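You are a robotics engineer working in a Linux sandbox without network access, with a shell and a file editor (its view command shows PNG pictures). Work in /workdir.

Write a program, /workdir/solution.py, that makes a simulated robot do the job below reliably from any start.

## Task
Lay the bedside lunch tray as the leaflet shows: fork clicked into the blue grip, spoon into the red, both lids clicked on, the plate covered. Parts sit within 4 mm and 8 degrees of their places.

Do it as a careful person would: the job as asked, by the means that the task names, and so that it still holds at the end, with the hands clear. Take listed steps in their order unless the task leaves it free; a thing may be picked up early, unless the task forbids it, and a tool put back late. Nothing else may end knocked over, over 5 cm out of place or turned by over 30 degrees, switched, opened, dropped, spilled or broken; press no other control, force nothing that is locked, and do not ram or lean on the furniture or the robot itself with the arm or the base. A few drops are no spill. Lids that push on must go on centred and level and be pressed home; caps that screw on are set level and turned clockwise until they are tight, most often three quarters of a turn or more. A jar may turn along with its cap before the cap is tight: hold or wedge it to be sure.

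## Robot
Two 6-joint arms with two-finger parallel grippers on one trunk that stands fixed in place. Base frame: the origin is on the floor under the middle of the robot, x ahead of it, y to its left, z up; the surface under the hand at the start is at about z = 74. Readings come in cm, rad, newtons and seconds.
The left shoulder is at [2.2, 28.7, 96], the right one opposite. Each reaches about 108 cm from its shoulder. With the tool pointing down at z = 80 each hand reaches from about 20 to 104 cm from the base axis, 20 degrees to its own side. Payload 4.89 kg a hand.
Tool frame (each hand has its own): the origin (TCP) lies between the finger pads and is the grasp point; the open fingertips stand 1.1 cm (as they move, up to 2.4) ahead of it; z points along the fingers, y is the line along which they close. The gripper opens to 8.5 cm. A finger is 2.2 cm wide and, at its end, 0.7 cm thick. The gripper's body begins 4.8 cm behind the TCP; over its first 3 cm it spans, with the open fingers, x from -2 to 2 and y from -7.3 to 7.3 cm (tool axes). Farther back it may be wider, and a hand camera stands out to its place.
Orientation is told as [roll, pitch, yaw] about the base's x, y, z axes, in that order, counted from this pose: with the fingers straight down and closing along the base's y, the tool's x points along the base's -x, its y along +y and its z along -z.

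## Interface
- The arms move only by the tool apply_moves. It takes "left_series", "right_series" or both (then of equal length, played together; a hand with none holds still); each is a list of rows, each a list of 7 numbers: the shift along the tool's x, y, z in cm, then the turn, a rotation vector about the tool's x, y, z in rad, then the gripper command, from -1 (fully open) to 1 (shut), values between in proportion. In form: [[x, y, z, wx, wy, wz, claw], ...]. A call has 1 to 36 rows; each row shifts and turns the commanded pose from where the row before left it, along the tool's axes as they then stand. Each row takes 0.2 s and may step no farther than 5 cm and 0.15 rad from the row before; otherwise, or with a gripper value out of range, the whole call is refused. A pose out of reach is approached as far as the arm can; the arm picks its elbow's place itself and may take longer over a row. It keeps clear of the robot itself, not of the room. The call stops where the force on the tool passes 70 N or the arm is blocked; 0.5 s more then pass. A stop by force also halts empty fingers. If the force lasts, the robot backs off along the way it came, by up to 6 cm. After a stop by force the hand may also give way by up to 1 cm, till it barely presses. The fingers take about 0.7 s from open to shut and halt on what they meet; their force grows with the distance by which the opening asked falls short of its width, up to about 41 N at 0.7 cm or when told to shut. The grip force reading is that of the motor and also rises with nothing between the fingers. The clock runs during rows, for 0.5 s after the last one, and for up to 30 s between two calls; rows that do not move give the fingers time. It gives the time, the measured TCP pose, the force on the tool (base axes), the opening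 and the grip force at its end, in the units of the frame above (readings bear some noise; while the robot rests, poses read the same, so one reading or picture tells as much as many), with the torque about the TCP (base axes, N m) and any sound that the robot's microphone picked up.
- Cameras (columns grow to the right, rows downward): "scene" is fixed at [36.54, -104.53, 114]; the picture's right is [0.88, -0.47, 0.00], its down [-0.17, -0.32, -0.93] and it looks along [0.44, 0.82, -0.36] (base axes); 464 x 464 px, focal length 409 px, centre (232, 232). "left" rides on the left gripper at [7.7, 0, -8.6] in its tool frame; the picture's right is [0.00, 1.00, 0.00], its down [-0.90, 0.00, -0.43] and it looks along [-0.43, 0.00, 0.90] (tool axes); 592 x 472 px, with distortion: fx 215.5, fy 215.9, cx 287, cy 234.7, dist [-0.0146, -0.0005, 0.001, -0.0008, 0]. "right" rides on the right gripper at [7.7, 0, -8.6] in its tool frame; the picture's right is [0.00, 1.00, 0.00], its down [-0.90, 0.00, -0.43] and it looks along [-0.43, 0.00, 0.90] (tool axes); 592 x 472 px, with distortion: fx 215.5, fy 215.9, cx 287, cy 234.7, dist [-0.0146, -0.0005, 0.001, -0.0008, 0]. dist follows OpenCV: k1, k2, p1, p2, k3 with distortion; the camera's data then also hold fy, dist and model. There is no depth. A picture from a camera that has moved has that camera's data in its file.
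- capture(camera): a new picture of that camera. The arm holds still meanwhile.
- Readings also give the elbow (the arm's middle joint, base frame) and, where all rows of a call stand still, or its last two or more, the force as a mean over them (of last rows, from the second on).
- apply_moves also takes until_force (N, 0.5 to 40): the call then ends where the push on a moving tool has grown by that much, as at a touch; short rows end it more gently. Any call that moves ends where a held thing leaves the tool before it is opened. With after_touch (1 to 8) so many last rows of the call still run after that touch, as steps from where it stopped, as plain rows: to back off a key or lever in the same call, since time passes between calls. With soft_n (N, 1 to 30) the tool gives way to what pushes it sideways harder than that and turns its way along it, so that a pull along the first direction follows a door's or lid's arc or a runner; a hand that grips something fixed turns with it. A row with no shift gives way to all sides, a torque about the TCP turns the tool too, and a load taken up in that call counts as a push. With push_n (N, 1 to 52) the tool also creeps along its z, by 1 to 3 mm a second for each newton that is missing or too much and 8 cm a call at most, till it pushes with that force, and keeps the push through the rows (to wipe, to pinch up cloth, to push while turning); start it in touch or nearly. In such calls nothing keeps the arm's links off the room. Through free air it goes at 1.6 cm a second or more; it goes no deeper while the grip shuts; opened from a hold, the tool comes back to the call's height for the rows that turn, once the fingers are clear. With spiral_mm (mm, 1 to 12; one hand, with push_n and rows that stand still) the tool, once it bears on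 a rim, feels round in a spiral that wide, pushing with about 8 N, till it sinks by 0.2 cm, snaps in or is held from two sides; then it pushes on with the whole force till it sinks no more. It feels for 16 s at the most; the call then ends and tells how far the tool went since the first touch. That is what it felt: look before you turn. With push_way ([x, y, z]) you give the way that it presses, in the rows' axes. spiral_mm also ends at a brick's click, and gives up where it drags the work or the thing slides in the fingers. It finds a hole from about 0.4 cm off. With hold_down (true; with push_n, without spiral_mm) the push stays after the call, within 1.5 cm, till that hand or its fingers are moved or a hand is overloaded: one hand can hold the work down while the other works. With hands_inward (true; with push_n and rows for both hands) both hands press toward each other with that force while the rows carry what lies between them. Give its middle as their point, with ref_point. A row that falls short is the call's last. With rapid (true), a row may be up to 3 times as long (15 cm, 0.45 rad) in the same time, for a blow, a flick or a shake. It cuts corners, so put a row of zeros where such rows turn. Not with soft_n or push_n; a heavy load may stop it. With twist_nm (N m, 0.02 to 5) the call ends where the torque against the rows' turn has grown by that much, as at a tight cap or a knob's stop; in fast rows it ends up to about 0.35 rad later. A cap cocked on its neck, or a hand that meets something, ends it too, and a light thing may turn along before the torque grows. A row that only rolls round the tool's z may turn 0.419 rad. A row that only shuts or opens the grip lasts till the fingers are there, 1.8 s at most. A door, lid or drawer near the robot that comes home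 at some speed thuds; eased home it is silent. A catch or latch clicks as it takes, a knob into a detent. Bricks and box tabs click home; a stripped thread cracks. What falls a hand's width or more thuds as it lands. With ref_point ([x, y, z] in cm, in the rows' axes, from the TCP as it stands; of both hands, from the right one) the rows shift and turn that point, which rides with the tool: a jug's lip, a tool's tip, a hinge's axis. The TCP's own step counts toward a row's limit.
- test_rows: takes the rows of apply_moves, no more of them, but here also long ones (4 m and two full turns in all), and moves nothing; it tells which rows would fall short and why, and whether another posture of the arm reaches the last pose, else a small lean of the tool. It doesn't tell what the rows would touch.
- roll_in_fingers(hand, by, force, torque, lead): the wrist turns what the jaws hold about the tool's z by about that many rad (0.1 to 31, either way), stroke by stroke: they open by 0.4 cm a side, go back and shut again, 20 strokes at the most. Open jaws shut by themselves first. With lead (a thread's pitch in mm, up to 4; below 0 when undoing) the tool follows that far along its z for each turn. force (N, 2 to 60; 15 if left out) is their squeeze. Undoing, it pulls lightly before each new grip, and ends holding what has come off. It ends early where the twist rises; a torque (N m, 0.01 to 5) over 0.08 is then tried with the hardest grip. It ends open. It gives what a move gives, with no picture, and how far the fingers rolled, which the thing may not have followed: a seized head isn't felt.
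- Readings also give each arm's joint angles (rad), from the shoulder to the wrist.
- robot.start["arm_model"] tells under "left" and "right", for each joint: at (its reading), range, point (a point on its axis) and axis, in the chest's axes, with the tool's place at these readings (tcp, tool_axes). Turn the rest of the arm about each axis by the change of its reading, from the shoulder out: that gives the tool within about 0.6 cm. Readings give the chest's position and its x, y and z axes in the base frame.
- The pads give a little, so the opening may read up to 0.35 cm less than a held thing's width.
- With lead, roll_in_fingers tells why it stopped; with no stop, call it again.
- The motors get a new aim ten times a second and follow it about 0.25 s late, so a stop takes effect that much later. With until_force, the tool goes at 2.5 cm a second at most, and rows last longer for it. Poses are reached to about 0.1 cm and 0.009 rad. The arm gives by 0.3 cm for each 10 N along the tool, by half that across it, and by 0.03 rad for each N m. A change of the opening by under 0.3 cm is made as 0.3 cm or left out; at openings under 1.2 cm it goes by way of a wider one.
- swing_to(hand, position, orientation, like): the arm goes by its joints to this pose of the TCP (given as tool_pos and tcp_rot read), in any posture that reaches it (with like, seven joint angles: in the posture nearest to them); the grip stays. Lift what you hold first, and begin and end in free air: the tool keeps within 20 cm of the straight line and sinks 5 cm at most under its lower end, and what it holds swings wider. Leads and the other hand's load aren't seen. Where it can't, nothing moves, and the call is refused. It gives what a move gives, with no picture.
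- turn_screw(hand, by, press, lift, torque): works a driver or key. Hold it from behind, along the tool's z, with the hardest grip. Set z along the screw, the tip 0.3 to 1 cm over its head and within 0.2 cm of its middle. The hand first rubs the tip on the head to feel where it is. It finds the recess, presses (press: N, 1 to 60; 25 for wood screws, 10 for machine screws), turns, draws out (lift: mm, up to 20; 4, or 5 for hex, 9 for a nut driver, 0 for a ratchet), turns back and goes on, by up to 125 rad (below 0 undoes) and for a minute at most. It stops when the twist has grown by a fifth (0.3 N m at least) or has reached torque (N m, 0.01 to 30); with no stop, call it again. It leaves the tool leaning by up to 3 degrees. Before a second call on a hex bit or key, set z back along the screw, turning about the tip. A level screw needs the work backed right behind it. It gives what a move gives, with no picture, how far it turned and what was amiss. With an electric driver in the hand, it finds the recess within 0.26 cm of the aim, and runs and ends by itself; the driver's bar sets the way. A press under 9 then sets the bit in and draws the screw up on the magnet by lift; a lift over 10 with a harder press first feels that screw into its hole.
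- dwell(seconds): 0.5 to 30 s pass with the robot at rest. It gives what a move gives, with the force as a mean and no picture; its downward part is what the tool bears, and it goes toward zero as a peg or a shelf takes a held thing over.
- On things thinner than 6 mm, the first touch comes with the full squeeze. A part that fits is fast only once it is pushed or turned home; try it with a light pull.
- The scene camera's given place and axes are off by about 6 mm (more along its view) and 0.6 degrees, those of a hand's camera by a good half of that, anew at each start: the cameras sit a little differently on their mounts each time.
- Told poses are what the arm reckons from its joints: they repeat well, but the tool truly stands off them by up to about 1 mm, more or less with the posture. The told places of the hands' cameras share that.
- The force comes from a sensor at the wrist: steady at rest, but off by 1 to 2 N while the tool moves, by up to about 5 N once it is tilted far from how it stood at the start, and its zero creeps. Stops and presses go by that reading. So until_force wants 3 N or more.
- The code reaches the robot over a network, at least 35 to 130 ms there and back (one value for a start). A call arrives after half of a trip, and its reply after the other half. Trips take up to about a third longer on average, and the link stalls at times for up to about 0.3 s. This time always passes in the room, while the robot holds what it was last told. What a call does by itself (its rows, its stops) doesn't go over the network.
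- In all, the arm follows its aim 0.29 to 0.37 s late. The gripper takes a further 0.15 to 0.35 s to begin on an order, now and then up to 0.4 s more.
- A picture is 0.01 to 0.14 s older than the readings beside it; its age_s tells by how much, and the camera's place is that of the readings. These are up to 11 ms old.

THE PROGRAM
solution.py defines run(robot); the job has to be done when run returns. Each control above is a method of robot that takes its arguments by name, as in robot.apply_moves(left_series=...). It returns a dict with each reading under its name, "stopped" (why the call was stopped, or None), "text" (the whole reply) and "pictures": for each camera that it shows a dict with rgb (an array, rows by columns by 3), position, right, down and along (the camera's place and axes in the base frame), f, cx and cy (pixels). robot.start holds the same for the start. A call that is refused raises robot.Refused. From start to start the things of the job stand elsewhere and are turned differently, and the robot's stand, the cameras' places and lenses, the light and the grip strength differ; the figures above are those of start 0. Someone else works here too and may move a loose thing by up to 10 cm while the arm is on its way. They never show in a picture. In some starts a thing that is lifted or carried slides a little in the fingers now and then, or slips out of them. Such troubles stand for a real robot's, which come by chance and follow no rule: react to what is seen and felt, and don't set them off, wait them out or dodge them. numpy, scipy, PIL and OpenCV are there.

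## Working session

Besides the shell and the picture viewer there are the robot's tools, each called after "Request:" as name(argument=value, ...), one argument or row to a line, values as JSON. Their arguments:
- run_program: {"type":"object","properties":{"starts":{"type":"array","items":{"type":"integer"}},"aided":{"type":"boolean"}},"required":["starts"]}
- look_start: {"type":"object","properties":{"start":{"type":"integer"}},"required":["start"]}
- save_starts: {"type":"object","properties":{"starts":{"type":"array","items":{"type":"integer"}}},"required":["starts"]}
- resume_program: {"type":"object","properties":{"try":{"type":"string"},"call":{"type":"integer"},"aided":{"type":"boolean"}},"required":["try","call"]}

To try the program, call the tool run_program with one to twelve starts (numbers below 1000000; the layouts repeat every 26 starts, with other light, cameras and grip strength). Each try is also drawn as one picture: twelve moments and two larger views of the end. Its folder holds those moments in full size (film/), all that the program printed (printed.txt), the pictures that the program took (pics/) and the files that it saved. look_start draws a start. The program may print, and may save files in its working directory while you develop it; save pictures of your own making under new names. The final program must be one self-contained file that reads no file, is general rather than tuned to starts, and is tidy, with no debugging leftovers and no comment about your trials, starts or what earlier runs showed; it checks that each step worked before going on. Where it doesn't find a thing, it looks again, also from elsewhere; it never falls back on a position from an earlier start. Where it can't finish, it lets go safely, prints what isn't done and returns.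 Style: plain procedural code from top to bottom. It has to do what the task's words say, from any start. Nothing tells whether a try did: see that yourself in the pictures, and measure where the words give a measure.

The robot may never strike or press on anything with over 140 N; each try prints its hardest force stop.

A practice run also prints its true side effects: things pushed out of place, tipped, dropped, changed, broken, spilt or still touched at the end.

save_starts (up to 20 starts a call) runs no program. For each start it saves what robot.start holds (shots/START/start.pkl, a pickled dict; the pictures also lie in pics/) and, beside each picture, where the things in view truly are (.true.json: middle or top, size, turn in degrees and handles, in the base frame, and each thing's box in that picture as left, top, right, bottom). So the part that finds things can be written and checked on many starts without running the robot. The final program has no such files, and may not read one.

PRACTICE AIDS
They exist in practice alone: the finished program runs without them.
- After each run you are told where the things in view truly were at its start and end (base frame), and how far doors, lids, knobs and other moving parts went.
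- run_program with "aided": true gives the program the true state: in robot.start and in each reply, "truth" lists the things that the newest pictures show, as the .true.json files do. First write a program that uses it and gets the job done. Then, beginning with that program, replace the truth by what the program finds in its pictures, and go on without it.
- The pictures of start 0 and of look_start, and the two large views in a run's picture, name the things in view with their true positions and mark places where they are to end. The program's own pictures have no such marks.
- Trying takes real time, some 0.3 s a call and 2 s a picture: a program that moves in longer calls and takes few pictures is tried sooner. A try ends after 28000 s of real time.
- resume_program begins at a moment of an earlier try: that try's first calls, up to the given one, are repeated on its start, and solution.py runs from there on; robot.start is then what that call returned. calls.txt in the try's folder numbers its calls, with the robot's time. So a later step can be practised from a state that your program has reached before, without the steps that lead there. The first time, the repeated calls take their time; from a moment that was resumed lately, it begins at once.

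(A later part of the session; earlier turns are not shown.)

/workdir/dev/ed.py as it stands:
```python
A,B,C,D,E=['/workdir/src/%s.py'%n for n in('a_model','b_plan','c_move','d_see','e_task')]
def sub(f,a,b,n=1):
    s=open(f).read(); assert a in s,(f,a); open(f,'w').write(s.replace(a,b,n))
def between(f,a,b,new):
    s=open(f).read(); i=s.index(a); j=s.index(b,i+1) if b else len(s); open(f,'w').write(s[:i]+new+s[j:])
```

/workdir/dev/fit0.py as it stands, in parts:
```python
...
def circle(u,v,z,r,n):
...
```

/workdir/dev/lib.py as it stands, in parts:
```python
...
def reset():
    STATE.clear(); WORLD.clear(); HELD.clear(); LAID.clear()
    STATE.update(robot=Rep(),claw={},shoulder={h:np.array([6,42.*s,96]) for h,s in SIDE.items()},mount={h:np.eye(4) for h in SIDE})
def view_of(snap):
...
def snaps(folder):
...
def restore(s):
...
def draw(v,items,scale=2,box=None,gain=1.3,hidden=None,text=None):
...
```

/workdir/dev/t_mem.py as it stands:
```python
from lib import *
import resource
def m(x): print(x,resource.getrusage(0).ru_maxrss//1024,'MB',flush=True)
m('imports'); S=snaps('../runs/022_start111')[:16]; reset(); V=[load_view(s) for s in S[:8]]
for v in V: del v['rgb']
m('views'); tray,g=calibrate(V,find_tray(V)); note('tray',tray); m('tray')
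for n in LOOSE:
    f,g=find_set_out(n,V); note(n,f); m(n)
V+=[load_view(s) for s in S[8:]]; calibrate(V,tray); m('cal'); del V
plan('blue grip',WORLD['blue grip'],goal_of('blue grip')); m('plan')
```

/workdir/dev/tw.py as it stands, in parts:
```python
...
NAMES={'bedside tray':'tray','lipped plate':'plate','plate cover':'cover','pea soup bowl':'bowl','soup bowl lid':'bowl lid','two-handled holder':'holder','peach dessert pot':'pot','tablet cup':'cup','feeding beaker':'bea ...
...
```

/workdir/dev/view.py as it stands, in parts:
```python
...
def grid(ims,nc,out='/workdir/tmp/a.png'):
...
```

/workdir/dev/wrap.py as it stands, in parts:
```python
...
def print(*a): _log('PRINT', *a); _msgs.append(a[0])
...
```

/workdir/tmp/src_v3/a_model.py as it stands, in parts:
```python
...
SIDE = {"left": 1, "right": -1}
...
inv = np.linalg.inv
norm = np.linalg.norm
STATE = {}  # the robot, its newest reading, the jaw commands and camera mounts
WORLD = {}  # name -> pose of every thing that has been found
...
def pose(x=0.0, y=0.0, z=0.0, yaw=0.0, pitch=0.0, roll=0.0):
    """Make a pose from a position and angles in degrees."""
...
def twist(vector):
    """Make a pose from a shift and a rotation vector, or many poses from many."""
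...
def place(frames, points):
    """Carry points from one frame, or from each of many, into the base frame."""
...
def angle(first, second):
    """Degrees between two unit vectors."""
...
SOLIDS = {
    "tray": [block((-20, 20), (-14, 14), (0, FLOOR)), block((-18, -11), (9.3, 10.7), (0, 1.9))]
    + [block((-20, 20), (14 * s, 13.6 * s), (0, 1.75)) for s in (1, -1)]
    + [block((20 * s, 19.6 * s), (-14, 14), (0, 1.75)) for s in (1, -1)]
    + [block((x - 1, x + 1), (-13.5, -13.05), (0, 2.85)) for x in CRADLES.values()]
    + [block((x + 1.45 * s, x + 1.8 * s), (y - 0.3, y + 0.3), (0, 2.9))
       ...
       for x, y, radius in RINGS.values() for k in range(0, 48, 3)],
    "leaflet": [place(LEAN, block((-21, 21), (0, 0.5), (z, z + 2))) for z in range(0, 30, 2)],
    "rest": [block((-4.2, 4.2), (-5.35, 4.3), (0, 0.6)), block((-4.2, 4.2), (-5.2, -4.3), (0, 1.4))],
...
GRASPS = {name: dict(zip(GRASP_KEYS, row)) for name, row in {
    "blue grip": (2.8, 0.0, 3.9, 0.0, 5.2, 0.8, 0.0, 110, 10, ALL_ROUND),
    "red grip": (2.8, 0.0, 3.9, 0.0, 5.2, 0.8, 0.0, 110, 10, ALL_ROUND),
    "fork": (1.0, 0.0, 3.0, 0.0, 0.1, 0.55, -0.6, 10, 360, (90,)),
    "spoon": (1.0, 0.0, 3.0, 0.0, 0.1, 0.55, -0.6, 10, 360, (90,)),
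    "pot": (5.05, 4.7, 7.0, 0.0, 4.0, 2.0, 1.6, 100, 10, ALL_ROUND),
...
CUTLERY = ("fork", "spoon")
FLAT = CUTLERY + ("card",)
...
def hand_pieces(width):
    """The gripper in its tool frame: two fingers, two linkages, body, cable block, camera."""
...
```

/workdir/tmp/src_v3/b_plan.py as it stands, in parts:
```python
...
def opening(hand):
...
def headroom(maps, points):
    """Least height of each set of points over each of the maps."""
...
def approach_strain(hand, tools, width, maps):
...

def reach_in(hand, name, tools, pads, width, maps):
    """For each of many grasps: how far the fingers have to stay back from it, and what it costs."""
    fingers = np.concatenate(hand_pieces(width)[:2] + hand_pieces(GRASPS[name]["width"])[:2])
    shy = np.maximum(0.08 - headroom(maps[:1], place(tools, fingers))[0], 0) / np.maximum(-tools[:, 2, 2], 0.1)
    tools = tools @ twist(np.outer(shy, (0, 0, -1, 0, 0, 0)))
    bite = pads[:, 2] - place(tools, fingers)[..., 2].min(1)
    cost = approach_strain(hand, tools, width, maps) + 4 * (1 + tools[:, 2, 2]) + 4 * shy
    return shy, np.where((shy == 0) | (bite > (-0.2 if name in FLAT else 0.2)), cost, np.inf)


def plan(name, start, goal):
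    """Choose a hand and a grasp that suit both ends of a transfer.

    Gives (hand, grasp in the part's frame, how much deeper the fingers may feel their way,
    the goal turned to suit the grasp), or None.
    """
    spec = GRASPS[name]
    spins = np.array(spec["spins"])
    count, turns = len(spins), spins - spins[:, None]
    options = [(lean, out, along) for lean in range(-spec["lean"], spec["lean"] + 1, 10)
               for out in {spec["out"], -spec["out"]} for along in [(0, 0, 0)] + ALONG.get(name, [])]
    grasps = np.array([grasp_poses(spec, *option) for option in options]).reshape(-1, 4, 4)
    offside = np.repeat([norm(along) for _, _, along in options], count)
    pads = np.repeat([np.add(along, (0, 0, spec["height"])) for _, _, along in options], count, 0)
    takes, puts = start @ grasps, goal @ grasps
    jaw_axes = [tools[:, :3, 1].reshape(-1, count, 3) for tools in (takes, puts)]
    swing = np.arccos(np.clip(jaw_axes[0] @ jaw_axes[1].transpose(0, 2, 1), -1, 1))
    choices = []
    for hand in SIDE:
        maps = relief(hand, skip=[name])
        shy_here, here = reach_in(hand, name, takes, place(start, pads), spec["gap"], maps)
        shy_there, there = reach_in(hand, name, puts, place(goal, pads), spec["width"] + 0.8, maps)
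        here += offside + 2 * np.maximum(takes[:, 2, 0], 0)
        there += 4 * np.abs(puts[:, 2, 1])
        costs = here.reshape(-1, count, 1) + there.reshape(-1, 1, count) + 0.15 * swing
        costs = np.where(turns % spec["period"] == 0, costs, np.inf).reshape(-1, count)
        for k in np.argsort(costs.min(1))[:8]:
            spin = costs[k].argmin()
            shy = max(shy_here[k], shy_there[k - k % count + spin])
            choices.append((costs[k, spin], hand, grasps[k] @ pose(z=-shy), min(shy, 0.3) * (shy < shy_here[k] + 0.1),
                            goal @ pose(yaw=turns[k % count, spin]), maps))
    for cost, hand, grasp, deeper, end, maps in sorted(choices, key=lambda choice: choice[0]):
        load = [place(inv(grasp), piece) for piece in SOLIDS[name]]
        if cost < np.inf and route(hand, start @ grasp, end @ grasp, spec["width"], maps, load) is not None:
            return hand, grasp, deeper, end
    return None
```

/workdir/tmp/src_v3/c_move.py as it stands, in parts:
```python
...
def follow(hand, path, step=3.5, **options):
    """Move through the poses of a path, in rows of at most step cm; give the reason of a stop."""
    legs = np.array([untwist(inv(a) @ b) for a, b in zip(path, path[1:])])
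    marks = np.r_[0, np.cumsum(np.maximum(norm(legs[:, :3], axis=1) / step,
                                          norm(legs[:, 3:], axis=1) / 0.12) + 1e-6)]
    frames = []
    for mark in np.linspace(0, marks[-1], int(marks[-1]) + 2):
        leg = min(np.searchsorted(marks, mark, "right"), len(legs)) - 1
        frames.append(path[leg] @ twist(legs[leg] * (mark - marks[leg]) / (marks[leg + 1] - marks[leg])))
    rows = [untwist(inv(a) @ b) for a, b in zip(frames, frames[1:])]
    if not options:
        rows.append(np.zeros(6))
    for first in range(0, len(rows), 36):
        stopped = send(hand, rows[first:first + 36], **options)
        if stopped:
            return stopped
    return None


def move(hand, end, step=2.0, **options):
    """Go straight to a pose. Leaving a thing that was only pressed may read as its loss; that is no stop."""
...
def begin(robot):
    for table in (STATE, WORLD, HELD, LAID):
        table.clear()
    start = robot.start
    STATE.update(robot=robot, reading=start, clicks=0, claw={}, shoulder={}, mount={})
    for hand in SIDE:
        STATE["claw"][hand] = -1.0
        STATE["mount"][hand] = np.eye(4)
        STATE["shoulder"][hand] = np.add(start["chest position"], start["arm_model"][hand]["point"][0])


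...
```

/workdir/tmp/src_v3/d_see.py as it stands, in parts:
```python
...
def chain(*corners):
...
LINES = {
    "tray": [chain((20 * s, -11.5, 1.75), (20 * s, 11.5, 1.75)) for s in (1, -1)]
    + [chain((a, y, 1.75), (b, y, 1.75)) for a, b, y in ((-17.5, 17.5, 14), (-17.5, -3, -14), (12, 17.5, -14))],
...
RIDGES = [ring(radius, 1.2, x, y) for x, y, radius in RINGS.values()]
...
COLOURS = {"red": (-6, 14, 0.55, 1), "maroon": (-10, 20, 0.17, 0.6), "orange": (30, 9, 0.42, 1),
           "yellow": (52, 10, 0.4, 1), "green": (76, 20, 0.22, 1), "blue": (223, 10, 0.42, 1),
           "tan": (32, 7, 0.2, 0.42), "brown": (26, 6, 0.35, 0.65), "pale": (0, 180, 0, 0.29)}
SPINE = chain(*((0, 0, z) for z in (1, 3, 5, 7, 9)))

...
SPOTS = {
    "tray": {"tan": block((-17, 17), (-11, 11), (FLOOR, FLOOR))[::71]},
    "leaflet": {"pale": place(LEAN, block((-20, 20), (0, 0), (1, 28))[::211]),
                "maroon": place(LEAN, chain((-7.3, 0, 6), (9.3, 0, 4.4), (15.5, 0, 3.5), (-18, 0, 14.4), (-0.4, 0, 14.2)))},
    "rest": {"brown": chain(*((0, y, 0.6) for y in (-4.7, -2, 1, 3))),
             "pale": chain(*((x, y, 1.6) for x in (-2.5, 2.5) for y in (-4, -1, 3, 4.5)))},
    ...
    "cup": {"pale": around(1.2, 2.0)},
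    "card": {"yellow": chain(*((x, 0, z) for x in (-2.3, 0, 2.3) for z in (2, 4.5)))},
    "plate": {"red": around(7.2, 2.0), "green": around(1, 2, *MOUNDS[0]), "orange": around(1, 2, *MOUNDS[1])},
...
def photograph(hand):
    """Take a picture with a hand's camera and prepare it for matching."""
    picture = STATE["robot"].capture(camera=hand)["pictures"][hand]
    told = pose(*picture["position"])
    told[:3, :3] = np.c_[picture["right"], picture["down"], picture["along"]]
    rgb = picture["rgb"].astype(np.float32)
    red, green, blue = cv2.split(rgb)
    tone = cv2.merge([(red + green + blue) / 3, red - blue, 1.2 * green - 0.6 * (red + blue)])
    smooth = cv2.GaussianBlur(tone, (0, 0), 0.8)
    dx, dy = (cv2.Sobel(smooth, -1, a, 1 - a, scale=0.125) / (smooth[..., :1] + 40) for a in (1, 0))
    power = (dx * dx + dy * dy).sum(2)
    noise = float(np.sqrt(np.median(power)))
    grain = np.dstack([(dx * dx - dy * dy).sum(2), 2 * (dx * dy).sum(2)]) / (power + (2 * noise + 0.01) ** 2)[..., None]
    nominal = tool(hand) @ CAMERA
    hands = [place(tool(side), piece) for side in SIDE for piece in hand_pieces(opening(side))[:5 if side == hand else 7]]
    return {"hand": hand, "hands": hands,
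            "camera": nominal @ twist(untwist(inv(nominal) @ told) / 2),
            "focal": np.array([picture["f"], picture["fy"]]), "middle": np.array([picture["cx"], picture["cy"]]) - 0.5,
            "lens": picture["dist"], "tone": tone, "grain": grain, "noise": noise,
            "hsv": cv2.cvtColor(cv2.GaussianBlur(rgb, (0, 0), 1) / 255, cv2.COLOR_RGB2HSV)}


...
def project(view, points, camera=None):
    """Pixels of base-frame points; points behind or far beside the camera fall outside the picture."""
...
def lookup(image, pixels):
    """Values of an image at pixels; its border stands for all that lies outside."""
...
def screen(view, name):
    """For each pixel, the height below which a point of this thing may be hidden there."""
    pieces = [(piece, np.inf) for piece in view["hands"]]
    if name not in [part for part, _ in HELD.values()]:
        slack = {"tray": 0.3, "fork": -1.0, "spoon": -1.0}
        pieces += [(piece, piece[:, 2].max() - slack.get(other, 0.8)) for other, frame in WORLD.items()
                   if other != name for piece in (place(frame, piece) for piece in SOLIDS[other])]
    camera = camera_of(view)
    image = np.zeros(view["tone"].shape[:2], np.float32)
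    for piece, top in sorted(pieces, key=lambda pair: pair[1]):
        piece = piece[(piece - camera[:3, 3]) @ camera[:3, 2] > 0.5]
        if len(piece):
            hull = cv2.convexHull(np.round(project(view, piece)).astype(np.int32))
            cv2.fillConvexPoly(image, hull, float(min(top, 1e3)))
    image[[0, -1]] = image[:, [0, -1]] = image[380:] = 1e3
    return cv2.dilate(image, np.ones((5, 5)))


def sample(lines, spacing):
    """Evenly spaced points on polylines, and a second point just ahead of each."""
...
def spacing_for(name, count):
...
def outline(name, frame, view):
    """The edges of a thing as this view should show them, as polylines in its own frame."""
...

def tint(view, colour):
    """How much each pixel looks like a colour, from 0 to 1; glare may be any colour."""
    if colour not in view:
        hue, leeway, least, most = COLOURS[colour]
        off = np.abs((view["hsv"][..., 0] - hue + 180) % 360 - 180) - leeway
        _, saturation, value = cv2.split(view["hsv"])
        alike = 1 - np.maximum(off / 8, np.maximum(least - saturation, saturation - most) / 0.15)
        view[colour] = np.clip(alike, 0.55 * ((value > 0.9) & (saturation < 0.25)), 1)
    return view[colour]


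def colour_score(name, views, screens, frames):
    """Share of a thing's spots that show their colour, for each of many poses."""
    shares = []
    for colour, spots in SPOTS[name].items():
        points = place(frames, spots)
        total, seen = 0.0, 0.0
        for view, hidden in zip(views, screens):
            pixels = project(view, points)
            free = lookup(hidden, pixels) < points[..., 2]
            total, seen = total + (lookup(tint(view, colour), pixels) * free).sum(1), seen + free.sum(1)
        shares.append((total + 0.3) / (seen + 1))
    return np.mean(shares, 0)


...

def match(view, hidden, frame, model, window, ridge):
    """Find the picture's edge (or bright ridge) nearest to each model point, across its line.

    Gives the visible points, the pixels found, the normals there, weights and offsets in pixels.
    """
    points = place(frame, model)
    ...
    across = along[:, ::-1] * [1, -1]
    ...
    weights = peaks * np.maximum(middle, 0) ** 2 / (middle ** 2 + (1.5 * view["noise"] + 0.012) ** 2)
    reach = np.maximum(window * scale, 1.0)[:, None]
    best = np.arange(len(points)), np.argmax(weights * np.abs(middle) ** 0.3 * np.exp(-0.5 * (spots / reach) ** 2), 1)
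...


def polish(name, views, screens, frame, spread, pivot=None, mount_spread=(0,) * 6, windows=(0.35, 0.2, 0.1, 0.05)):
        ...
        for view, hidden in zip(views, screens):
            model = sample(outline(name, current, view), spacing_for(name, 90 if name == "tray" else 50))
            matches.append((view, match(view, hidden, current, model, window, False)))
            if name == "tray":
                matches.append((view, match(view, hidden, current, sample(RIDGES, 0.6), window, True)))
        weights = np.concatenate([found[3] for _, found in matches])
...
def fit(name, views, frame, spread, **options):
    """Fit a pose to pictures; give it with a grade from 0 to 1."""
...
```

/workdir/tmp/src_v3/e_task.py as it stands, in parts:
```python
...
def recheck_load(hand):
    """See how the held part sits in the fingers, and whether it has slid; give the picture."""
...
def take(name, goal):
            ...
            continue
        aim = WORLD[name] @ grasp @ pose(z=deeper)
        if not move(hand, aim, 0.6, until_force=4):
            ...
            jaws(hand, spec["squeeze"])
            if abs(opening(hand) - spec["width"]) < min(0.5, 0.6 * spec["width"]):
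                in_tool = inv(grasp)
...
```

View /workdir/tmp/a.png

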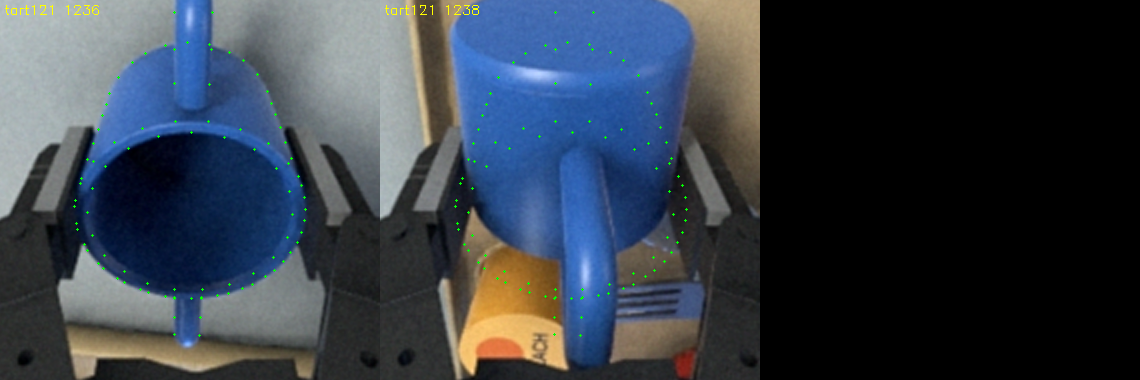

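```bash
cd /workdir/dev; cat > e34.py <<'EOF'
from ed import *
# memory
sub(D,'rgb = picture["rgb"].astype(np.float32)','rgb = picture["rgb"][:380].astype(np.float32)')
sub(D,'image[[0, -1]] = image[:, [0, -1]] = image[380:] = 1e3','image[[0, -1]] = image[:, [0, -1]] = 1e3')
sub(D,'"hsv": cv2.cvtColor(cv2.GaussianBlur(rgb, (0, 0), 1) / 255, cv2.COLOR_RGB2HSV)}','"hsv": cv2.cvtColor(cv2.GaussianBlur(rgb, (0, 0), 1) / 255, cv2.COLOR_RGB2HSV).astype(np.float16)}')
between(D,'def tint(','def colour_score','''def tint(view, colour, pixels):
    """How much some pixels look like a colour, from 0 to 1; glare may be any colour."""
    usual, leeway, least, most = COLOURS[colour]
    hue, saturation, value = np.moveaxis(lookup(view["hsv"], pixels).astype(np.float32), -1, 0)
    off = np.abs((hue - usual + 180) % 360 - 180) - leeway
    alike = 1 - np.maximum(off / 8, np.maximum(least - saturation, saturation - most) / 0.15)
    return np.clip(alike, 0.55 * ((value > 0.9) & (saturation < 0.25)), 1)


''')
sub(D,'(lookup(tint(view, colour), pixels) * free)','(tint(view, colour, pixels) * free)')
# own colour beside an edge
sub(D,'def match(view, hidden, frame, model, window, ridge):','def match(name, view, hidden, frame, model, window, ridge):')
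sub(D,'''across its line.

    Gives''','''across its line.

    An edge counts for little unless one side shows the thing's colour.
    Gives''')
sub(D,'''    reach = np.maximum(window * scale''','''    own = np.max([tint(view, colour, grid[:, 1:-1, 2]) for colour in SPOTS[name]], 0)
    weights *= 0.25 + 0.75 * maximum_filter1d(own, 11)
    reach = np.maximum(window * scale''')
sub(D,'match(view, hidden, current, model','match(name, view, hidden, current, model')
sub(D,'match(view, hidden, current, sample(RIDGES','match(name, view, hidden, current, sample(RIDGES')
between(D,'    "tray": [chain((20 * s, -11.5','    "leaflet": [place','''    "tray": [chain((x, -11.5, 1.72), (x, 11.5, 1.72)) for x in (-20, -19.67, 19.67, 20)]
    + [chain((a, s * y, 1.72), (b, s * y, 1.72))
       for a, b, s in ((-17.5, 17.5, 1), (-17.5, -3, -1), (12, 17.5, -1)) for y in (13.67, 14)],
''')
sub(D,'90 if name == "tray" else 50','140 if name == "tray" else 50')
sub(D,'for z in (2, 4.5)))','for z in (0.3, 2, 4.6)))')
sub(D,'for z in (1, 3, 5, 7, 9)))','for z in (0.4, 2.5, 5, 7.5, 9.3)))')
# planning
between(B,'def reach_in(','def plan','''def reach_in(hand, name, tools, pads, width, maps):
    """For each of many grasps: how much higher the fingers have to stay, and what it costs."""
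    fingers = place(tools, np.concatenate(hand_pieces(width)[:2] + hand_pieces(GRASPS[name]["width"])[:2]))
    shy = np.maximum(0.08 - headroom(maps[:1], fingers)[0], 0)
    bite = pads[:, 2] - fingers[..., 2].min(1) - shy
    tools = twist(np.outer(shy, (0, 0, 1, 0, 0, 0))) @ tools
    cost = approach_strain(hand, tools, width, maps) + 4 * (1 + tools[:, 2, 2]) + 2 * shy + 30 * np.maximum(-bite, 0)
    return shy, np.where((shy == 0) | (bite > (-0.15 if name in FLAT else 0.2)), cost, np.inf)


''')
between(B,'            shy = max(shy_here[k]','    for cost, hand, grasp','''            end = goal @ pose(yaw=turns[k % count, spin])
            shy, resting_on = max((shy_here[k] + 1e-9, start), (shy_there[k - k % count + spin] - 0.1, end), key=lambda pair: pair[0])
            grasp = inv(resting_on) @ pose(z=shy) @ resting_on @ grasps[k]
            choices.append((costs[k, spin], hand, grasp, min(shy, 0.3) * (resting_on is start), end, maps))
''')
sub(B,'''            shy, resting_on = max((shy_here[k] + 1e-9, start), (shy_there[k - k % count + spin] - 0.1, end), key=lambda pair: pair[0])
            grasp = inv(resting_on) @ pose(z=shy) @ resting_on @ grasps[k]
            choices.append((costs[k, spin], hand, grasp, min(shy, 0.3) * (resting_on is start), end, maps))
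''','''            shy = shy_there[k - k % count + spin]
            if shy > shy_here[k] + 0.1:
                grasp, deeper = pose(*shy * end[2, :3]) @ grasps[k], 0.0
            else:
                grasp, deeper = pose(*shy_here[k] * start[2, :3]) @ grasps[k], min(shy_here[k], 0.3)
            choices.append((costs[k, spin], hand, grasp, deeper, end, maps))
''')
sub(B,'''    choices = []
    for hand in SIDE:
        maps = relief''','''    stale = sum(4 / (1 + norm((takes - tried) * (2, 2, 2, 1), axis=(1, 2)) ** 2) for tried in STATE["tried"])
    choices = []
    for hand in SIDE:
        maps = relief''')
sub(B,'here += offside + ','here += stale + offside + ')
sub(B,'suit both ends of a transfer.','suit both ends of a transfer; rather not one that was tried before.')
sub(C,'clicks=0, claw','clicks=0, tried=[], claw')
sub(E,'aim = WORLD[name] @ grasp @ pose(z=deeper)','aim = pose(z=-deeper) @ WORLD[name] @ grasp\n        STATE["tried"].append(aim)')
sub(E,'''if abs(opening(hand) - spec["width"]) < min(0.5, 0.6 * spec["width"]):''','''if (abs(opening(hand) - spec["width"]) < min(0.5, 0.6 * spec["width"])
                    and STATE["reading"][hand + "_grip_force"] > 2):''')
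sub(C,'''            return stopped
    return None
''','''            return stopped
    if not options and norm(STATE["reading"][hand + "_wrist_force"]) > 14:
        return "the hand presses on something"
    return None
''')
EOF
python e34.py; sed -i 's/STATE.update(robot=Rep(),claw/STATE.update(robot=Rep(),tried=[],claw/' lib.py; python t_mem.py | tail -1; python t_ld.py 022_start118:239,241,245,249,253 022_start121:681,683,687,691,697,742; cat > t_ldall.py <<'EOF'
from lib import *
TN={v:k for k,v in tw.NAMES.items()}; TN.update({'blue grip':'weighted grip','red grip':'weighted grip'})
def centre(n,f):
    P=np.concatenate(SOLIDS[n]); return place(f,(P.min(0)+P.max(0))[None]/2)[0]
R={}
for d in sorted(sum((glob.glob('../runs/'+a) for a in sys.argv[1:]),[])):
    if not os.path.exists(d+'/snaps.pkl'): continue
    for s in snaps(d):
        if not s['tag'].startswith('recheck_load') or not s['held']: continue
        v=restore(s); n=s['held'][s['hand']][0]; b=WORLD[n]; T=[t for t in s['truth'] if t['name']==TN[n]]
        if not T: continue
        t=min(T,key=lambda t:norm(t['centre']-centre(n,b)))
        try: recheck_load(s['hand'])
        except RuntimeError: pass
        f=WORLD[n]; e=norm(centre(n,f)-t['centre']); e0=norm(centre(n,b)-t['centre']); g=fit(n,[v],f,(.01,)*6,windows=(.05,))[1]
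        R.setdefault(n,[]).append((e0,e,g))
        if e>.45 or g<.36: print(d[8:],s['id'],n,'e %.2f -> %.2f g %.2f tilt %.0f/%d'%(e0,e,g,angle(f[:3,1 if n in CUTLERY else 2],(0,0,1)),t['tilt']))
for n,r in R.items():
    r=np.array(r); print(n,len(r),'err before',np.percentile(r[:,0],(50,90)).round(2),'after',np.percentile(r[:,1],(50,90)).round(2),'grade',np.percentile(r[:,2],(0,10,50)).round(2))
EOF
python t_ldall.py '022_*'
```

```text
plan 323 MB
022_start118 239 card before [-0.02  0.04  0.01] after [ 0.27  0.1  -0.51] tilt 0 4/0 g 0.70
022_start118 241 card before [-0.14 -0.    0.03] after [-0.05  0.02  0.02] tilt 0 2/0 g 0.63
022_start118 245 card before [ 0.06  0.05 -0.38] after [ 0.26  0.11 -0.35] tilt 0 6/7 g 0.70
022_start118 249 card before [-0.01 -0.02 -0.43] after [ 0.16  0.08 -0.19] tilt 0 12/12 g 0.70
022_start118 253 card before [-0.12 -0.11 -0.49] after [ 1.14  0.03 -0.86] tilt 0 11/16 g 0.70
022_start121 681 card before [-0.01 -0.06  1.47] after [ 0.23 -0.09 -0.03] tilt 0 6/2 g 0.64
022_start121 683 card before [ 0.03 -0.11  0.2 ] after [ 0.19 -0.09 -0.33] tilt 0 9/7 g 0.75
022_start121 687 card before [ 0.25 -0.07 -0.42] after [ 0.4  -0.04 -0.39] tilt 0 5/7 g 0.64
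022_start121 691 card before [ 0.35 -0.09 -0.4 ] after [ 0.48 -0.06 -0.37] tilt 0 5/6 g 0.68
022_start121 697 card before [ 0.33 -0.06 -0.42] after [ 0.46 -0.04 -0.4 ] tilt 0 3/5 g 0.67
022_start121 742 card before [ 0.43 -0.12 -0.46] after [ 0.43 -0.13 -0.46] tilt 0 0/3 g 0.69
022_start118 239 card e 0.04 -> 0.59 g 0.70 tilt 4/0
022_start118 253 card e 0.52 -> 1.43 g 0.71 tilt 11/16
022_start121 687 card e 0.49 -> 0.56 g 0.64 tilt 5/7
022_start121 691 card e 0.54 -> 0.61 g 0.68 tilt 5/6
022_start121 697 card e 0.54 -> 0.61 g 0.66 tilt 3/5
022_start121 703 card e 0.55 -> 0.60 g 0.69 tilt 3/6
022_start121 707 card e 0.59 -> 0.59 g 0.71 tilt 0/3
022_start121 712 card e 0.53 -> 0.55 g 0.71 tilt 0/2
022_start121 718 card e 0.56 -> 0.54 g 0.69 tilt 1/3
022_start121 722 card e 0.60 -> 0.62 g 0.71 tilt 0/3
022_start121 728 card e 0.60 -> 0.59 g 0.68 tilt 1/3
022_start121 732 card e 0.65 -> 0.66 g 0.70 tilt 0/3
022_start121 737 card e 0.54 -> 0.54 g 0.69 tilt 0/2
022_start121 742 card e 0.64 -> 0.64 g 0.69 tilt 0/3
022_start121 1238 holder e 2.29 -> 2.29 g 0.11 tilt 0/93
022_start122 469 spout lid e 0.09 -> 0.09 g 0.24 tilt 0/1
blue grip 14 err before [0.16 0.21] after [0.17 0.26] grade [0.62 0.72 0.79]
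red grip 14 err before [0.17 0.27] after [0.19 0.27] grade [0.53 0.53 0.73]
fork 14 err before [0.15 0.19] after [0.15 0.19] grade [0.45 0.46 0.53]
spoon 15 err before [0.09 0.17] after [0.1  0.15] grade [0.52 0.53 0.56]
pot 34 err before [0.1  0.14] after [0.1  0.14] grade [0.5  0.58 0.63]
cup 68 err before [0.18 0.22] after [0.18 0.22] grade [0.58 0.6  0.64]
card 48 err before [0.27 0.6 ] after [0.27 0.61] grade [0.48 0.61 0.69]
plate 30 err before [0.24 0.39] after [0.22 0.35] grade [0.38 0.43 0.49]
cover 20 err before [0.13 0.18] after [0.14 0.16] grade [0.41 0.47 0.53]
bowl 39 err before [0.11 0.15] after [0.11 0.15] grade [0.57 0.62 0.66]
bowl lid 15 err before [0.09 0.24] after [0.1  0.23] grade [0.45 0.52 0.59]
holder 16 err before [0.12 0.58] after [0.12 0.18] grade [0.11 0.49 0.61]
beaker 14 err before [0.09 0.17] after [0.1  0.17] grade [0.62 0.66 0.71]
spout lid 14 err before [0.09 0.16] after [0.09 0.17] grade [0.24 0.38 0.57]
```

```bash
cd /workdir/dev; cat >> lib.py <<'EOF'
TN={v:k for k,v in tw.NAMES.items()}; TN.update({'blue grip':'weighted grip','red grip':'weighted grip'})
def centre(n,f):
    P=np.concatenate(SOLIDS[n]); return place(f,(P.min(0)+P.max(0))[None]/2)[0]
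def drawm(v,n,f,scale=3,box=520,text=''):
    hid=screen(v,n); im=draw(v,[],scale); P,found,across,w,off=match(n,v,hid,f,sample(outline(n,f,v),spacing_for(n,50)),.05,False); U=project(v,place(f,P))
    for p,o,ww in zip(U,off,w): cv2.circle(im,tuple(((p+.5)*scale-.5).round().astype(int)),2,(0,255,0) if ww*np.exp(-.5*o*o)>.45 else (0,0,255),-1)
    c=np.clip(project(v,centre(n,f)[None])[0]*scale,box//2,[im.shape[1]-box//2,im.shape[0]-box//2]).astype(int); im=im[c[1]-box//2:c[1]+box//2,c[0]-box//2:c[0]+box//2].copy()
    cv2.putText(im,text,(4,14),0,.5,(0,255,255)); return im
EOF
cat > t_ld2.py <<'EOF'
from lib import *
ims=[]
for d,i in(('022_start118',239),('022_start121',742)):
    s={s['id']:s for s in snaps('../runs/'+d)}[i]; v=restore(s); n='card'; t=[t for t in s['truth'] if t['name']==TN[n]][0]
    f0=pose(yaw=t['yaw']); f0=pose(*(t['centre']-centre(n,f0)))@f0
    f1,g=fit(n,[v],f0,(.1,.1,.1,.03,.03,.03)); ims.append(drawm(v,n,f1,text='true %.2f %s'%(g,(centre(n,f1)-t['centre']).round(2))))
    recheck_load(s['hand']); f=WORLD[n]; ims.append(drawm(v,n,f,text='est %s'%(centre(n,f)-t['centre']).round(2)))
grid(ims,2)
EOF
python t_ld2.py
```

```text
(no output)
```

View /workdir/tmp/a.png

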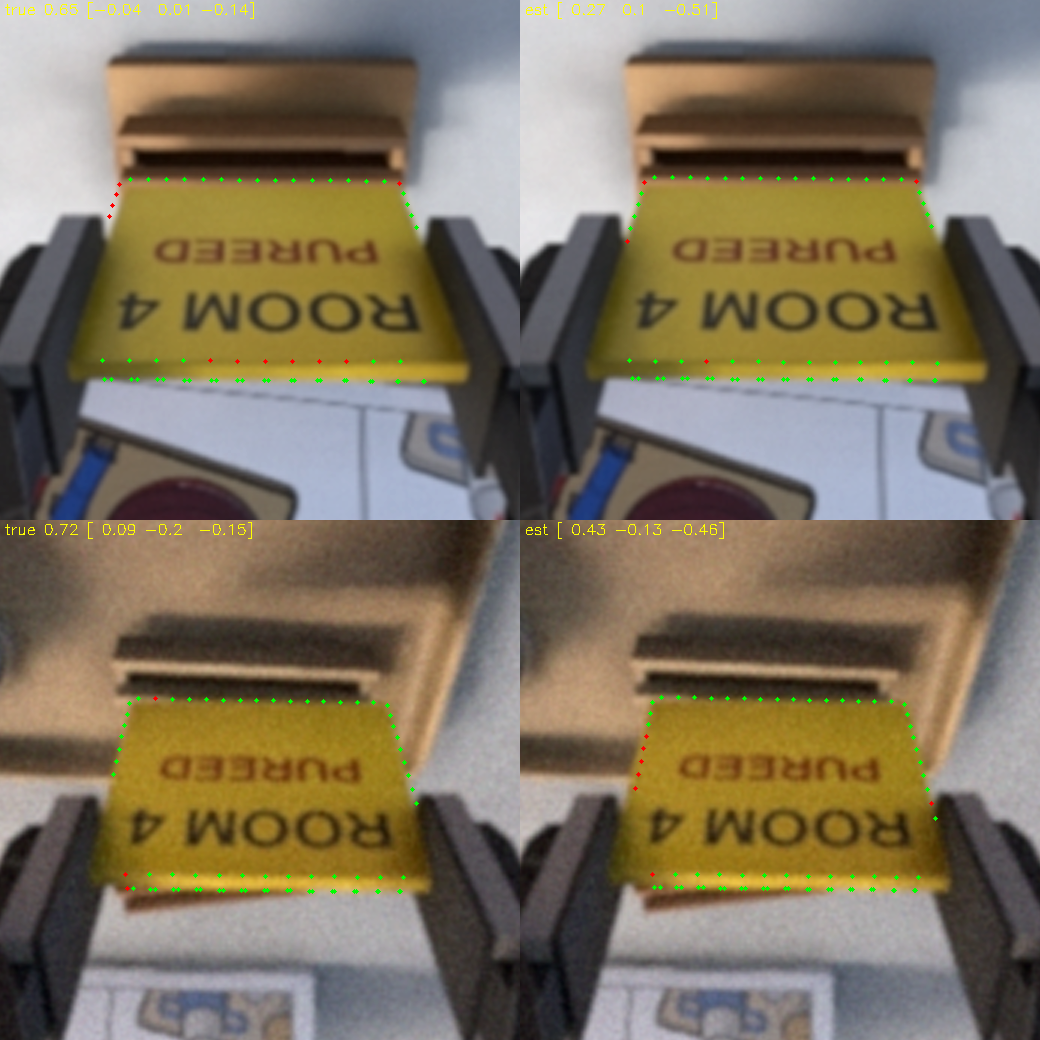

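```bash
cd /workdir; cat src/a_model.py; cat dev/build.sh
```

```text
"""Lay the bedside lunch tray in the order of its leaflet.

Lengths are in cm and poses are 4 x 4 matrices in the base frame. A part's own
frame has z up and its origin under its middle; the tray's x points to the
diner's right and its y away from the diner. A step that goes wrong raises
RuntimeError, and is then tried again from what the cameras show.
"""
import cv2
import numpy as np
from scipy.ndimage import gaussian_filter1d, maximum_filter1d
from scipy.spatial.transform import Rotation

TABLE = 74.0
SIDE = {"left": 1, "right": -1}
OTHER = {"left": "right", "right": "left"}
inv = np.linalg.inv
norm = np.linalg.norm

STATE = {}  # the robot, its newest reading, the jaw commands and camera mounts
WORLD = {}  # name -> pose of every thing that has been found
HELD = {}  # hand -> (name, pose of that part in the tool frame)
LAID = []  # the parts that lie in their places on the tray


# ------------------------------------------------------------------- poses

def pose(x=0.0, y=0.0, z=0.0, yaw=0.0, pitch=0.0, roll=0.0):
    """Make a pose from a position and angles in degrees."""
    result = np.eye(4)
    result[:3, :3] = Rotation.from_euler("xyz", [roll, pitch, yaw], degrees=True).as_matrix()
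    result[:3, 3] = x, y, z
    return result


def twist(vector):
    """Make a pose from a shift and a rotation vector, or many poses from many."""
    vector = np.array(vector, float)
    result = np.tile(np.eye(4), vector.shape[:-1] + (1, 1))
    result[..., :3, :3] = Rotation.from_rotvec(vector[..., 3:]).as_matrix()
    result[..., :3, 3] = vector[..., :3]
    return result


def untwist(frame):
    return np.r_[frame[:3, 3], Rotation.from_matrix(frame[:3, :3]).as_rotvec()]


def place(frames, points):
    """Carry points from one frame, or from each of many, into the base frame."""
    return points @ np.swapaxes(frames[..., :3, :3], -1, -2) + frames[..., None, :3, 3]


def heading(frame):
    return np.degrees(np.arctan2(frame[1, 0], frame[0, 0]))


def distance(first, second):
    return norm(first[:3, 3] - second[:3, 3])


def apart(first, second):
    """How far two poses of a small thing differ, in cm, their turn included."""
    return distance(first, second) + 3 * norm(untwist(inv(first) @ second)[3:])


def angle(first, second):
    """Degrees between two unit vectors."""
    return np.degrees(np.arccos(np.clip(first @ second, -1, 1)))


DOWN = pose(pitch=180)


# ------------------------------------------------------------------ shapes

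def ring(radius, z, x=0.0, y=0.0):
    turn = np.linspace(0, 2 * np.pi, 49)
    return np.c_[x + radius * np.cos(turn), y + radius * np.sin(turn), np.full(49, z)]


def turned(*profile, x=0.0, y=0.0):
    """Points on a round solid, given as (radius, height) pairs."""
    return np.concatenate([ring(radius, z, x, y) for radius, z in profile])


def block(xs, ys, zs, end=None):
    """Points that fill a box; it tapers if another rectangle ends it."""
    def spread(span):
        return np.linspace(*span, int(abs(span[1] - span[0])) + 2)
    a, b, c = (grid.ravel() for grid in np.meshgrid(spread(xs), spread(ys), spread(zs)))
    if end is not None:
        share = (c - zs[0]) / (zs[1] - zs[0])
        a = a + share * (end[0][0] + (a - xs[0]) * np.diff(end[0]) / np.diff(xs) - a)
        b = b + share * (end[1][0] + (b - ys[0]) * np.diff(end[1]) / np.diff(ys) - b)
    return np.c_[a, b, c]


FLOOR = 0.7
RINGS = {"plate": (-10.5, -4.0, 6.33), "bowl": (14.6, -8.0, 3.34), "holder": (12.5, 7.8, 3.24),
         "pot": (1.2, 9.8, 2.58), "cup": (-6.2, 9.8, 1.98)}
CRADLES = {"blue grip": 1.8, "red grip": 6.6}
LEAN = pose(roll=-30)
GRIP = [turned((1.3, 0), (1.4, 0.15), (1.4, 9.8), (1.27, 10))]
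MOUNDS = (3.2, 1.16), (-2.6, 2.19), (-0.59, -3.35)
HANDLE = block((-0.52, 0.52), (-6.6, 1.6), (0, 0.25))

# Every thing is a list of convex pieces. Cutlery has its origin where it is held.
SOLIDS = {
    "tray": [block((-20, 20), (-14, 14), (0, FLOOR)), block((-18, -11), (9.3, 10.7), (0, 1.9))]
    + [block((-20, 20), (14 * s, 13.6 * s), (0, 1.75)) for s in (1, -1)]
    + [block((20 * s, 19.6 * s), (-14, 14), (0, 1.75)) for s in (1, -1)]
    + [block((x - 1, x + 1), (-13.5, -13.05), (0, 2.85)) for x in CRADLES.values()]
    + [block((x + 1.45 * s, x + 1.8 * s), (y - 0.3, y + 0.3), (0, 2.9))
       for x in CRADLES.values() for s in (1, -1) for y in (-4, -12)]
    + [np.r_[ring(radius - 0.1, 1.25, x, y)[k:k + 4], ring(radius + 0.1, 1.25, x, y)[k:k + 4]]
       for x, y, radius in RINGS.values() for k in range(0, 48, 3)],
    "leaflet": [place(LEAN, block((-21, 21), (0, 0.5), (z, z + 2))) for z in range(0, 30, 2)],
    "rest": [block((-4.2, 4.2), (-5.35, 4.3), (0, 0.6)), block((-4.2, 4.2), (-5.2, -4.3), (0, 1.4))],
    "stand": [block((-3.8, 3.8), (-2, 2), (0, 0.8)), block((-3.4, 3.4), (-0.7, 0.7), (0.8, 2))],
    "blue grip": GRIP,
    "red grip": GRIP,
    "fork": [HANDLE, np.r_[block((-0.52, 0.52), (1.5, 1.6), (0, 0.25)),
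                           block((-1.27, 1.27), (2.9, 4.0), (0, 0.25))],
             block((-1.22, 1.22), (4.0, 7.2), (0.2, 0.5))],
    "spoon": [HANDLE, turned((1.65, 0.3), (0.8, -0.2)) * [1, 1.58, 1] + [0, 4.0, 0]],
    "pot": [turned((2.2, 0), (2.51, 4.42))],
    "cup": [turned((1.62, 0), (1.96, 3.02))],
    "card": [block((-3, 3), (-0.2, 0.2), (0, 5))],
    "plate": [turned((6.0, 0), (8.24, 0.9), (8.25, 3.17))]
    + [turned((2.4, 0.7), (2.33, 1.3), (1.85, 2.1), (0.9, 2.75), x=x, y=y) for x, y in MOUNDS],
    "cover": [turned((8.83, 0), (8.76, 0.9), (8.08, 2.0), (1.2, 3.0)), turned((1.2, 3.0), (1.42, 5.4))],
    "bowl": [turned((2.92, 0), (4.17, 2.0), (4.17, 4.7))],
    "bowl lid": [turned((4.5, 0), (4.5, 0.72), (4.28, 1.1)), turned((1.08, 1.1), (1.24, 2.95))],
    "holder": [turned((2.8, 0), (2.88, 0.3), (2.86, 5.0))]
    + [block((3.0 * s, 6.1 * s), (-0.4, 0.4), (1.5, 4.8)) for s in (1, -1)],
    "beaker": [turned((2.36, 0), (2.44, 0.3), (2.42, 9.2))],
    "spout lid": [turned((2.75, 0), (2.79, 0.95), (2.6, 1.32)),
                  turned((1.0, 1.3), (0.52, 3.35), y=-2.0) * [1, 0.76, 1]],
}

# How each part is taken; the jaws close along y after a turn by one of the spins.
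# width: between the pads; squeeze: opening asked; gap: opening on the way in;
# out, height: where the pads meet the part; depth: how far the tips reach past that;
# floor: lowest height for a fingertip; lean: most tilt of the tool against the part;
# period: turn that leaves the part looking the same.
ALL_ROUND = range(0, 360, 10)
GRASP_KEYS = "width", "squeeze", "gap", "out", "height", "depth", "floor", "lean", "period", "spins"
GRASPS = {name: dict(zip(GRASP_KEYS, row)) for name, row in {
    "blue grip": (2.8, 0.0, 3.9, 0.0, 5.2, 0.8, 0.0, 110, 10, ALL_ROUND),
    "red grip": (2.8, 0.0, 3.9, 0.0, 5.2, 0.8, 0.0, 110, 10, ALL_ROUND),
    "fork": (1.0, 0.0, 3.0, 0.0, 0.1, 0.55, -0.6, 10, 360, (90,)),
    "spoon": (1.0, 0.0, 3.0, 0.0, 0.1, 0.55, -0.6, 10, 360, (90,)),
    "pot": (5.05, 4.7, 7.0, 0.0, 4.0, 2.0, 1.6, 100, 10, ALL_ROUND),
    "cup": (3.85, 3.5, 5.8, 0.0, 2.7, 1.5, 1.0, 100, 10, ALL_ROUND),
    "card": (6.0, 5.65, 7.6, 0.0, 3.5, 1.3, 1.7, 140, 180, (90, 270)),
    "plate": (0.5, 0.0, 2.4, 8.1, 2.6, 1.4, 1.2, 20, 360, ALL_ROUND),
    "cover": (2.9, 0.0, 5.2, 0.0, 5.1, 1.6, 3.4, 40, 10, ALL_ROUND),
    "bowl": (0.45, 0.0, 2.4, 4.0, 4.3, 1.3, 3.0, 40, 10, ALL_ROUND),
    "bowl lid": (2.5, 0.0, 4.8, 0.0, 2.7, 1.3, 1.35, 50, 10, ALL_ROUND),
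    "holder": (5.8, 0.0, 7.6, 0.0, 3.6, 1.4, 1.6, 50, 180, (0, 180)),
    "beaker": (4.9, 0.0, 6.8, 0.0, 7.6, 1.5, 5.4, 100, 10, ALL_ROUND),
    "spout lid": (5.6, 0.0, 7.4, 0.0, 1.0, 0.75, 0.25, 20, 360, ALL_ROUND),
}.items()}
# Long parts can also be taken this far from the usual point.
ALONG = {"blue grip": [(0, 0, -3), (0, 0, 3)], "red grip": [(0, 0, -3), (0, 0, 3)],
         "fork": [(0, -2.5, 0), (0, -5, 0)], "spoon": [(0, -2.5, 0), (0, -5, 0)], "beaker": [(0, 0, -2)],
         "card": [(0, 0, -1.5), (0, 0, 0.7)]}

# The leaflet's steps in order: part -> (what it goes on, its pose there, how deep it sinks in).
STEPS = {
    "blue grip": ("tray", pose(CRADLES["blue grip"], -12.75, 2.6, roll=-90), 1.5),
    "red grip": ("tray", pose(CRADLES["red grip"], -12.75, 2.6, roll=-90), 1.5),
    "fork": ("blue grip", pose(0, 0.12, 11.6, roll=90), 5.0),
    "spoon": ("red grip", pose(0, 0.12, 11.6, roll=90), 5.0),
    "pot": ("tray", pose(*RINGS["pot"][:2], FLOOR), 0.5),
    "cup": ("tray", pose(*RINGS["cup"][:2], FLOOR), 0.5),
    "card": ("tray", pose(-14.5, 10.0, FLOOR), 1.2),
    "plate": ("tray", pose(*RINGS["plate"][:2], FLOOR), 0.5),
    "cover": ("plate", pose(z=2.4), 0.8),
    "bowl": ("tray", pose(*RINGS["bowl"][:2], FLOOR), 0.5),
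    "bowl lid": ("bowl", pose(z=4.2), 0.5),
    "holder": ("tray", pose(*RINGS["holder"][:2], FLOOR), 0.5),
    "beaker": ("holder", pose(z=0.4), 4.6),
    "spout lid": ("beaker", pose(z=8.4), 0.8),
}
CUTLERY = ("fork", "spoon")
FLAT = CUTLERY + ("card",)
# Lids that click on: the height of the face that is pressed, and how far the click lowers them.
LIDS = {"bowl lid": (1.1, 0.2), "spout lid": (1.3, 0.2)}


def middle(name, frame=np.eye(4)):
    """The middle of a thing's main piece."""
    return place(frame, (SOLIDS[name][0].min(0) + SOLIDS[name][0].max(0))[None] / 2)[0]


def tip_ahead(width):
    """How far the fingertips stand ahead of the TCP at this opening."""
    return np.sqrt(5.7 ** 2 - (width / 2 - 0.6) ** 2) - 3.3


def hand_pieces(width):
    """The gripper in its tool frame: two fingers, two linkages, body, cable block, camera."""
    half, tip = width / 2, tip_ahead(width)
    finger = np.r_[block((-1.1, 1.1), (half, half + 0.7), (tip, tip - 4.15)),
                   block((-0.7, 0.7), (half + 0.7, half + 1.15), (tip - 1.2, tip - 4.15))]
    linkage = block((-1.4, 1.4), (half + 0.2, half + 3.0), (tip - 4.15, -8.5), ((-2, 2), (1.0, 7.2)))
    body = np.r_[block((-2, 2), (-2.4, 2.4), (-4.8, -8.5)), turned((3.9, -8.8), (3.9, -13))[::3]]
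    return [finger, finger * [1, -1, 1], linkage, linkage * [1, -1, 1], body,
            block((-5.6, -3), (-2.2, 2.2), (-7.5, -12.6)), block((6.3, 8.4), (-2.2, 2.2), (-7.8, -11.6), ((4.0, 10.2), (-2.2, 2.2)))]

#!/bin/bash
cd /workdir; cat src/a_model.py src/b_plan.py src/c_move.py src/d_see.py src/e_task.py $@ > solution.py; python -m pyflakes solution.py 2>/dev/null; python -c "import ast;ast.parse(open('solution.py').read())"; wc -l solution.py
```

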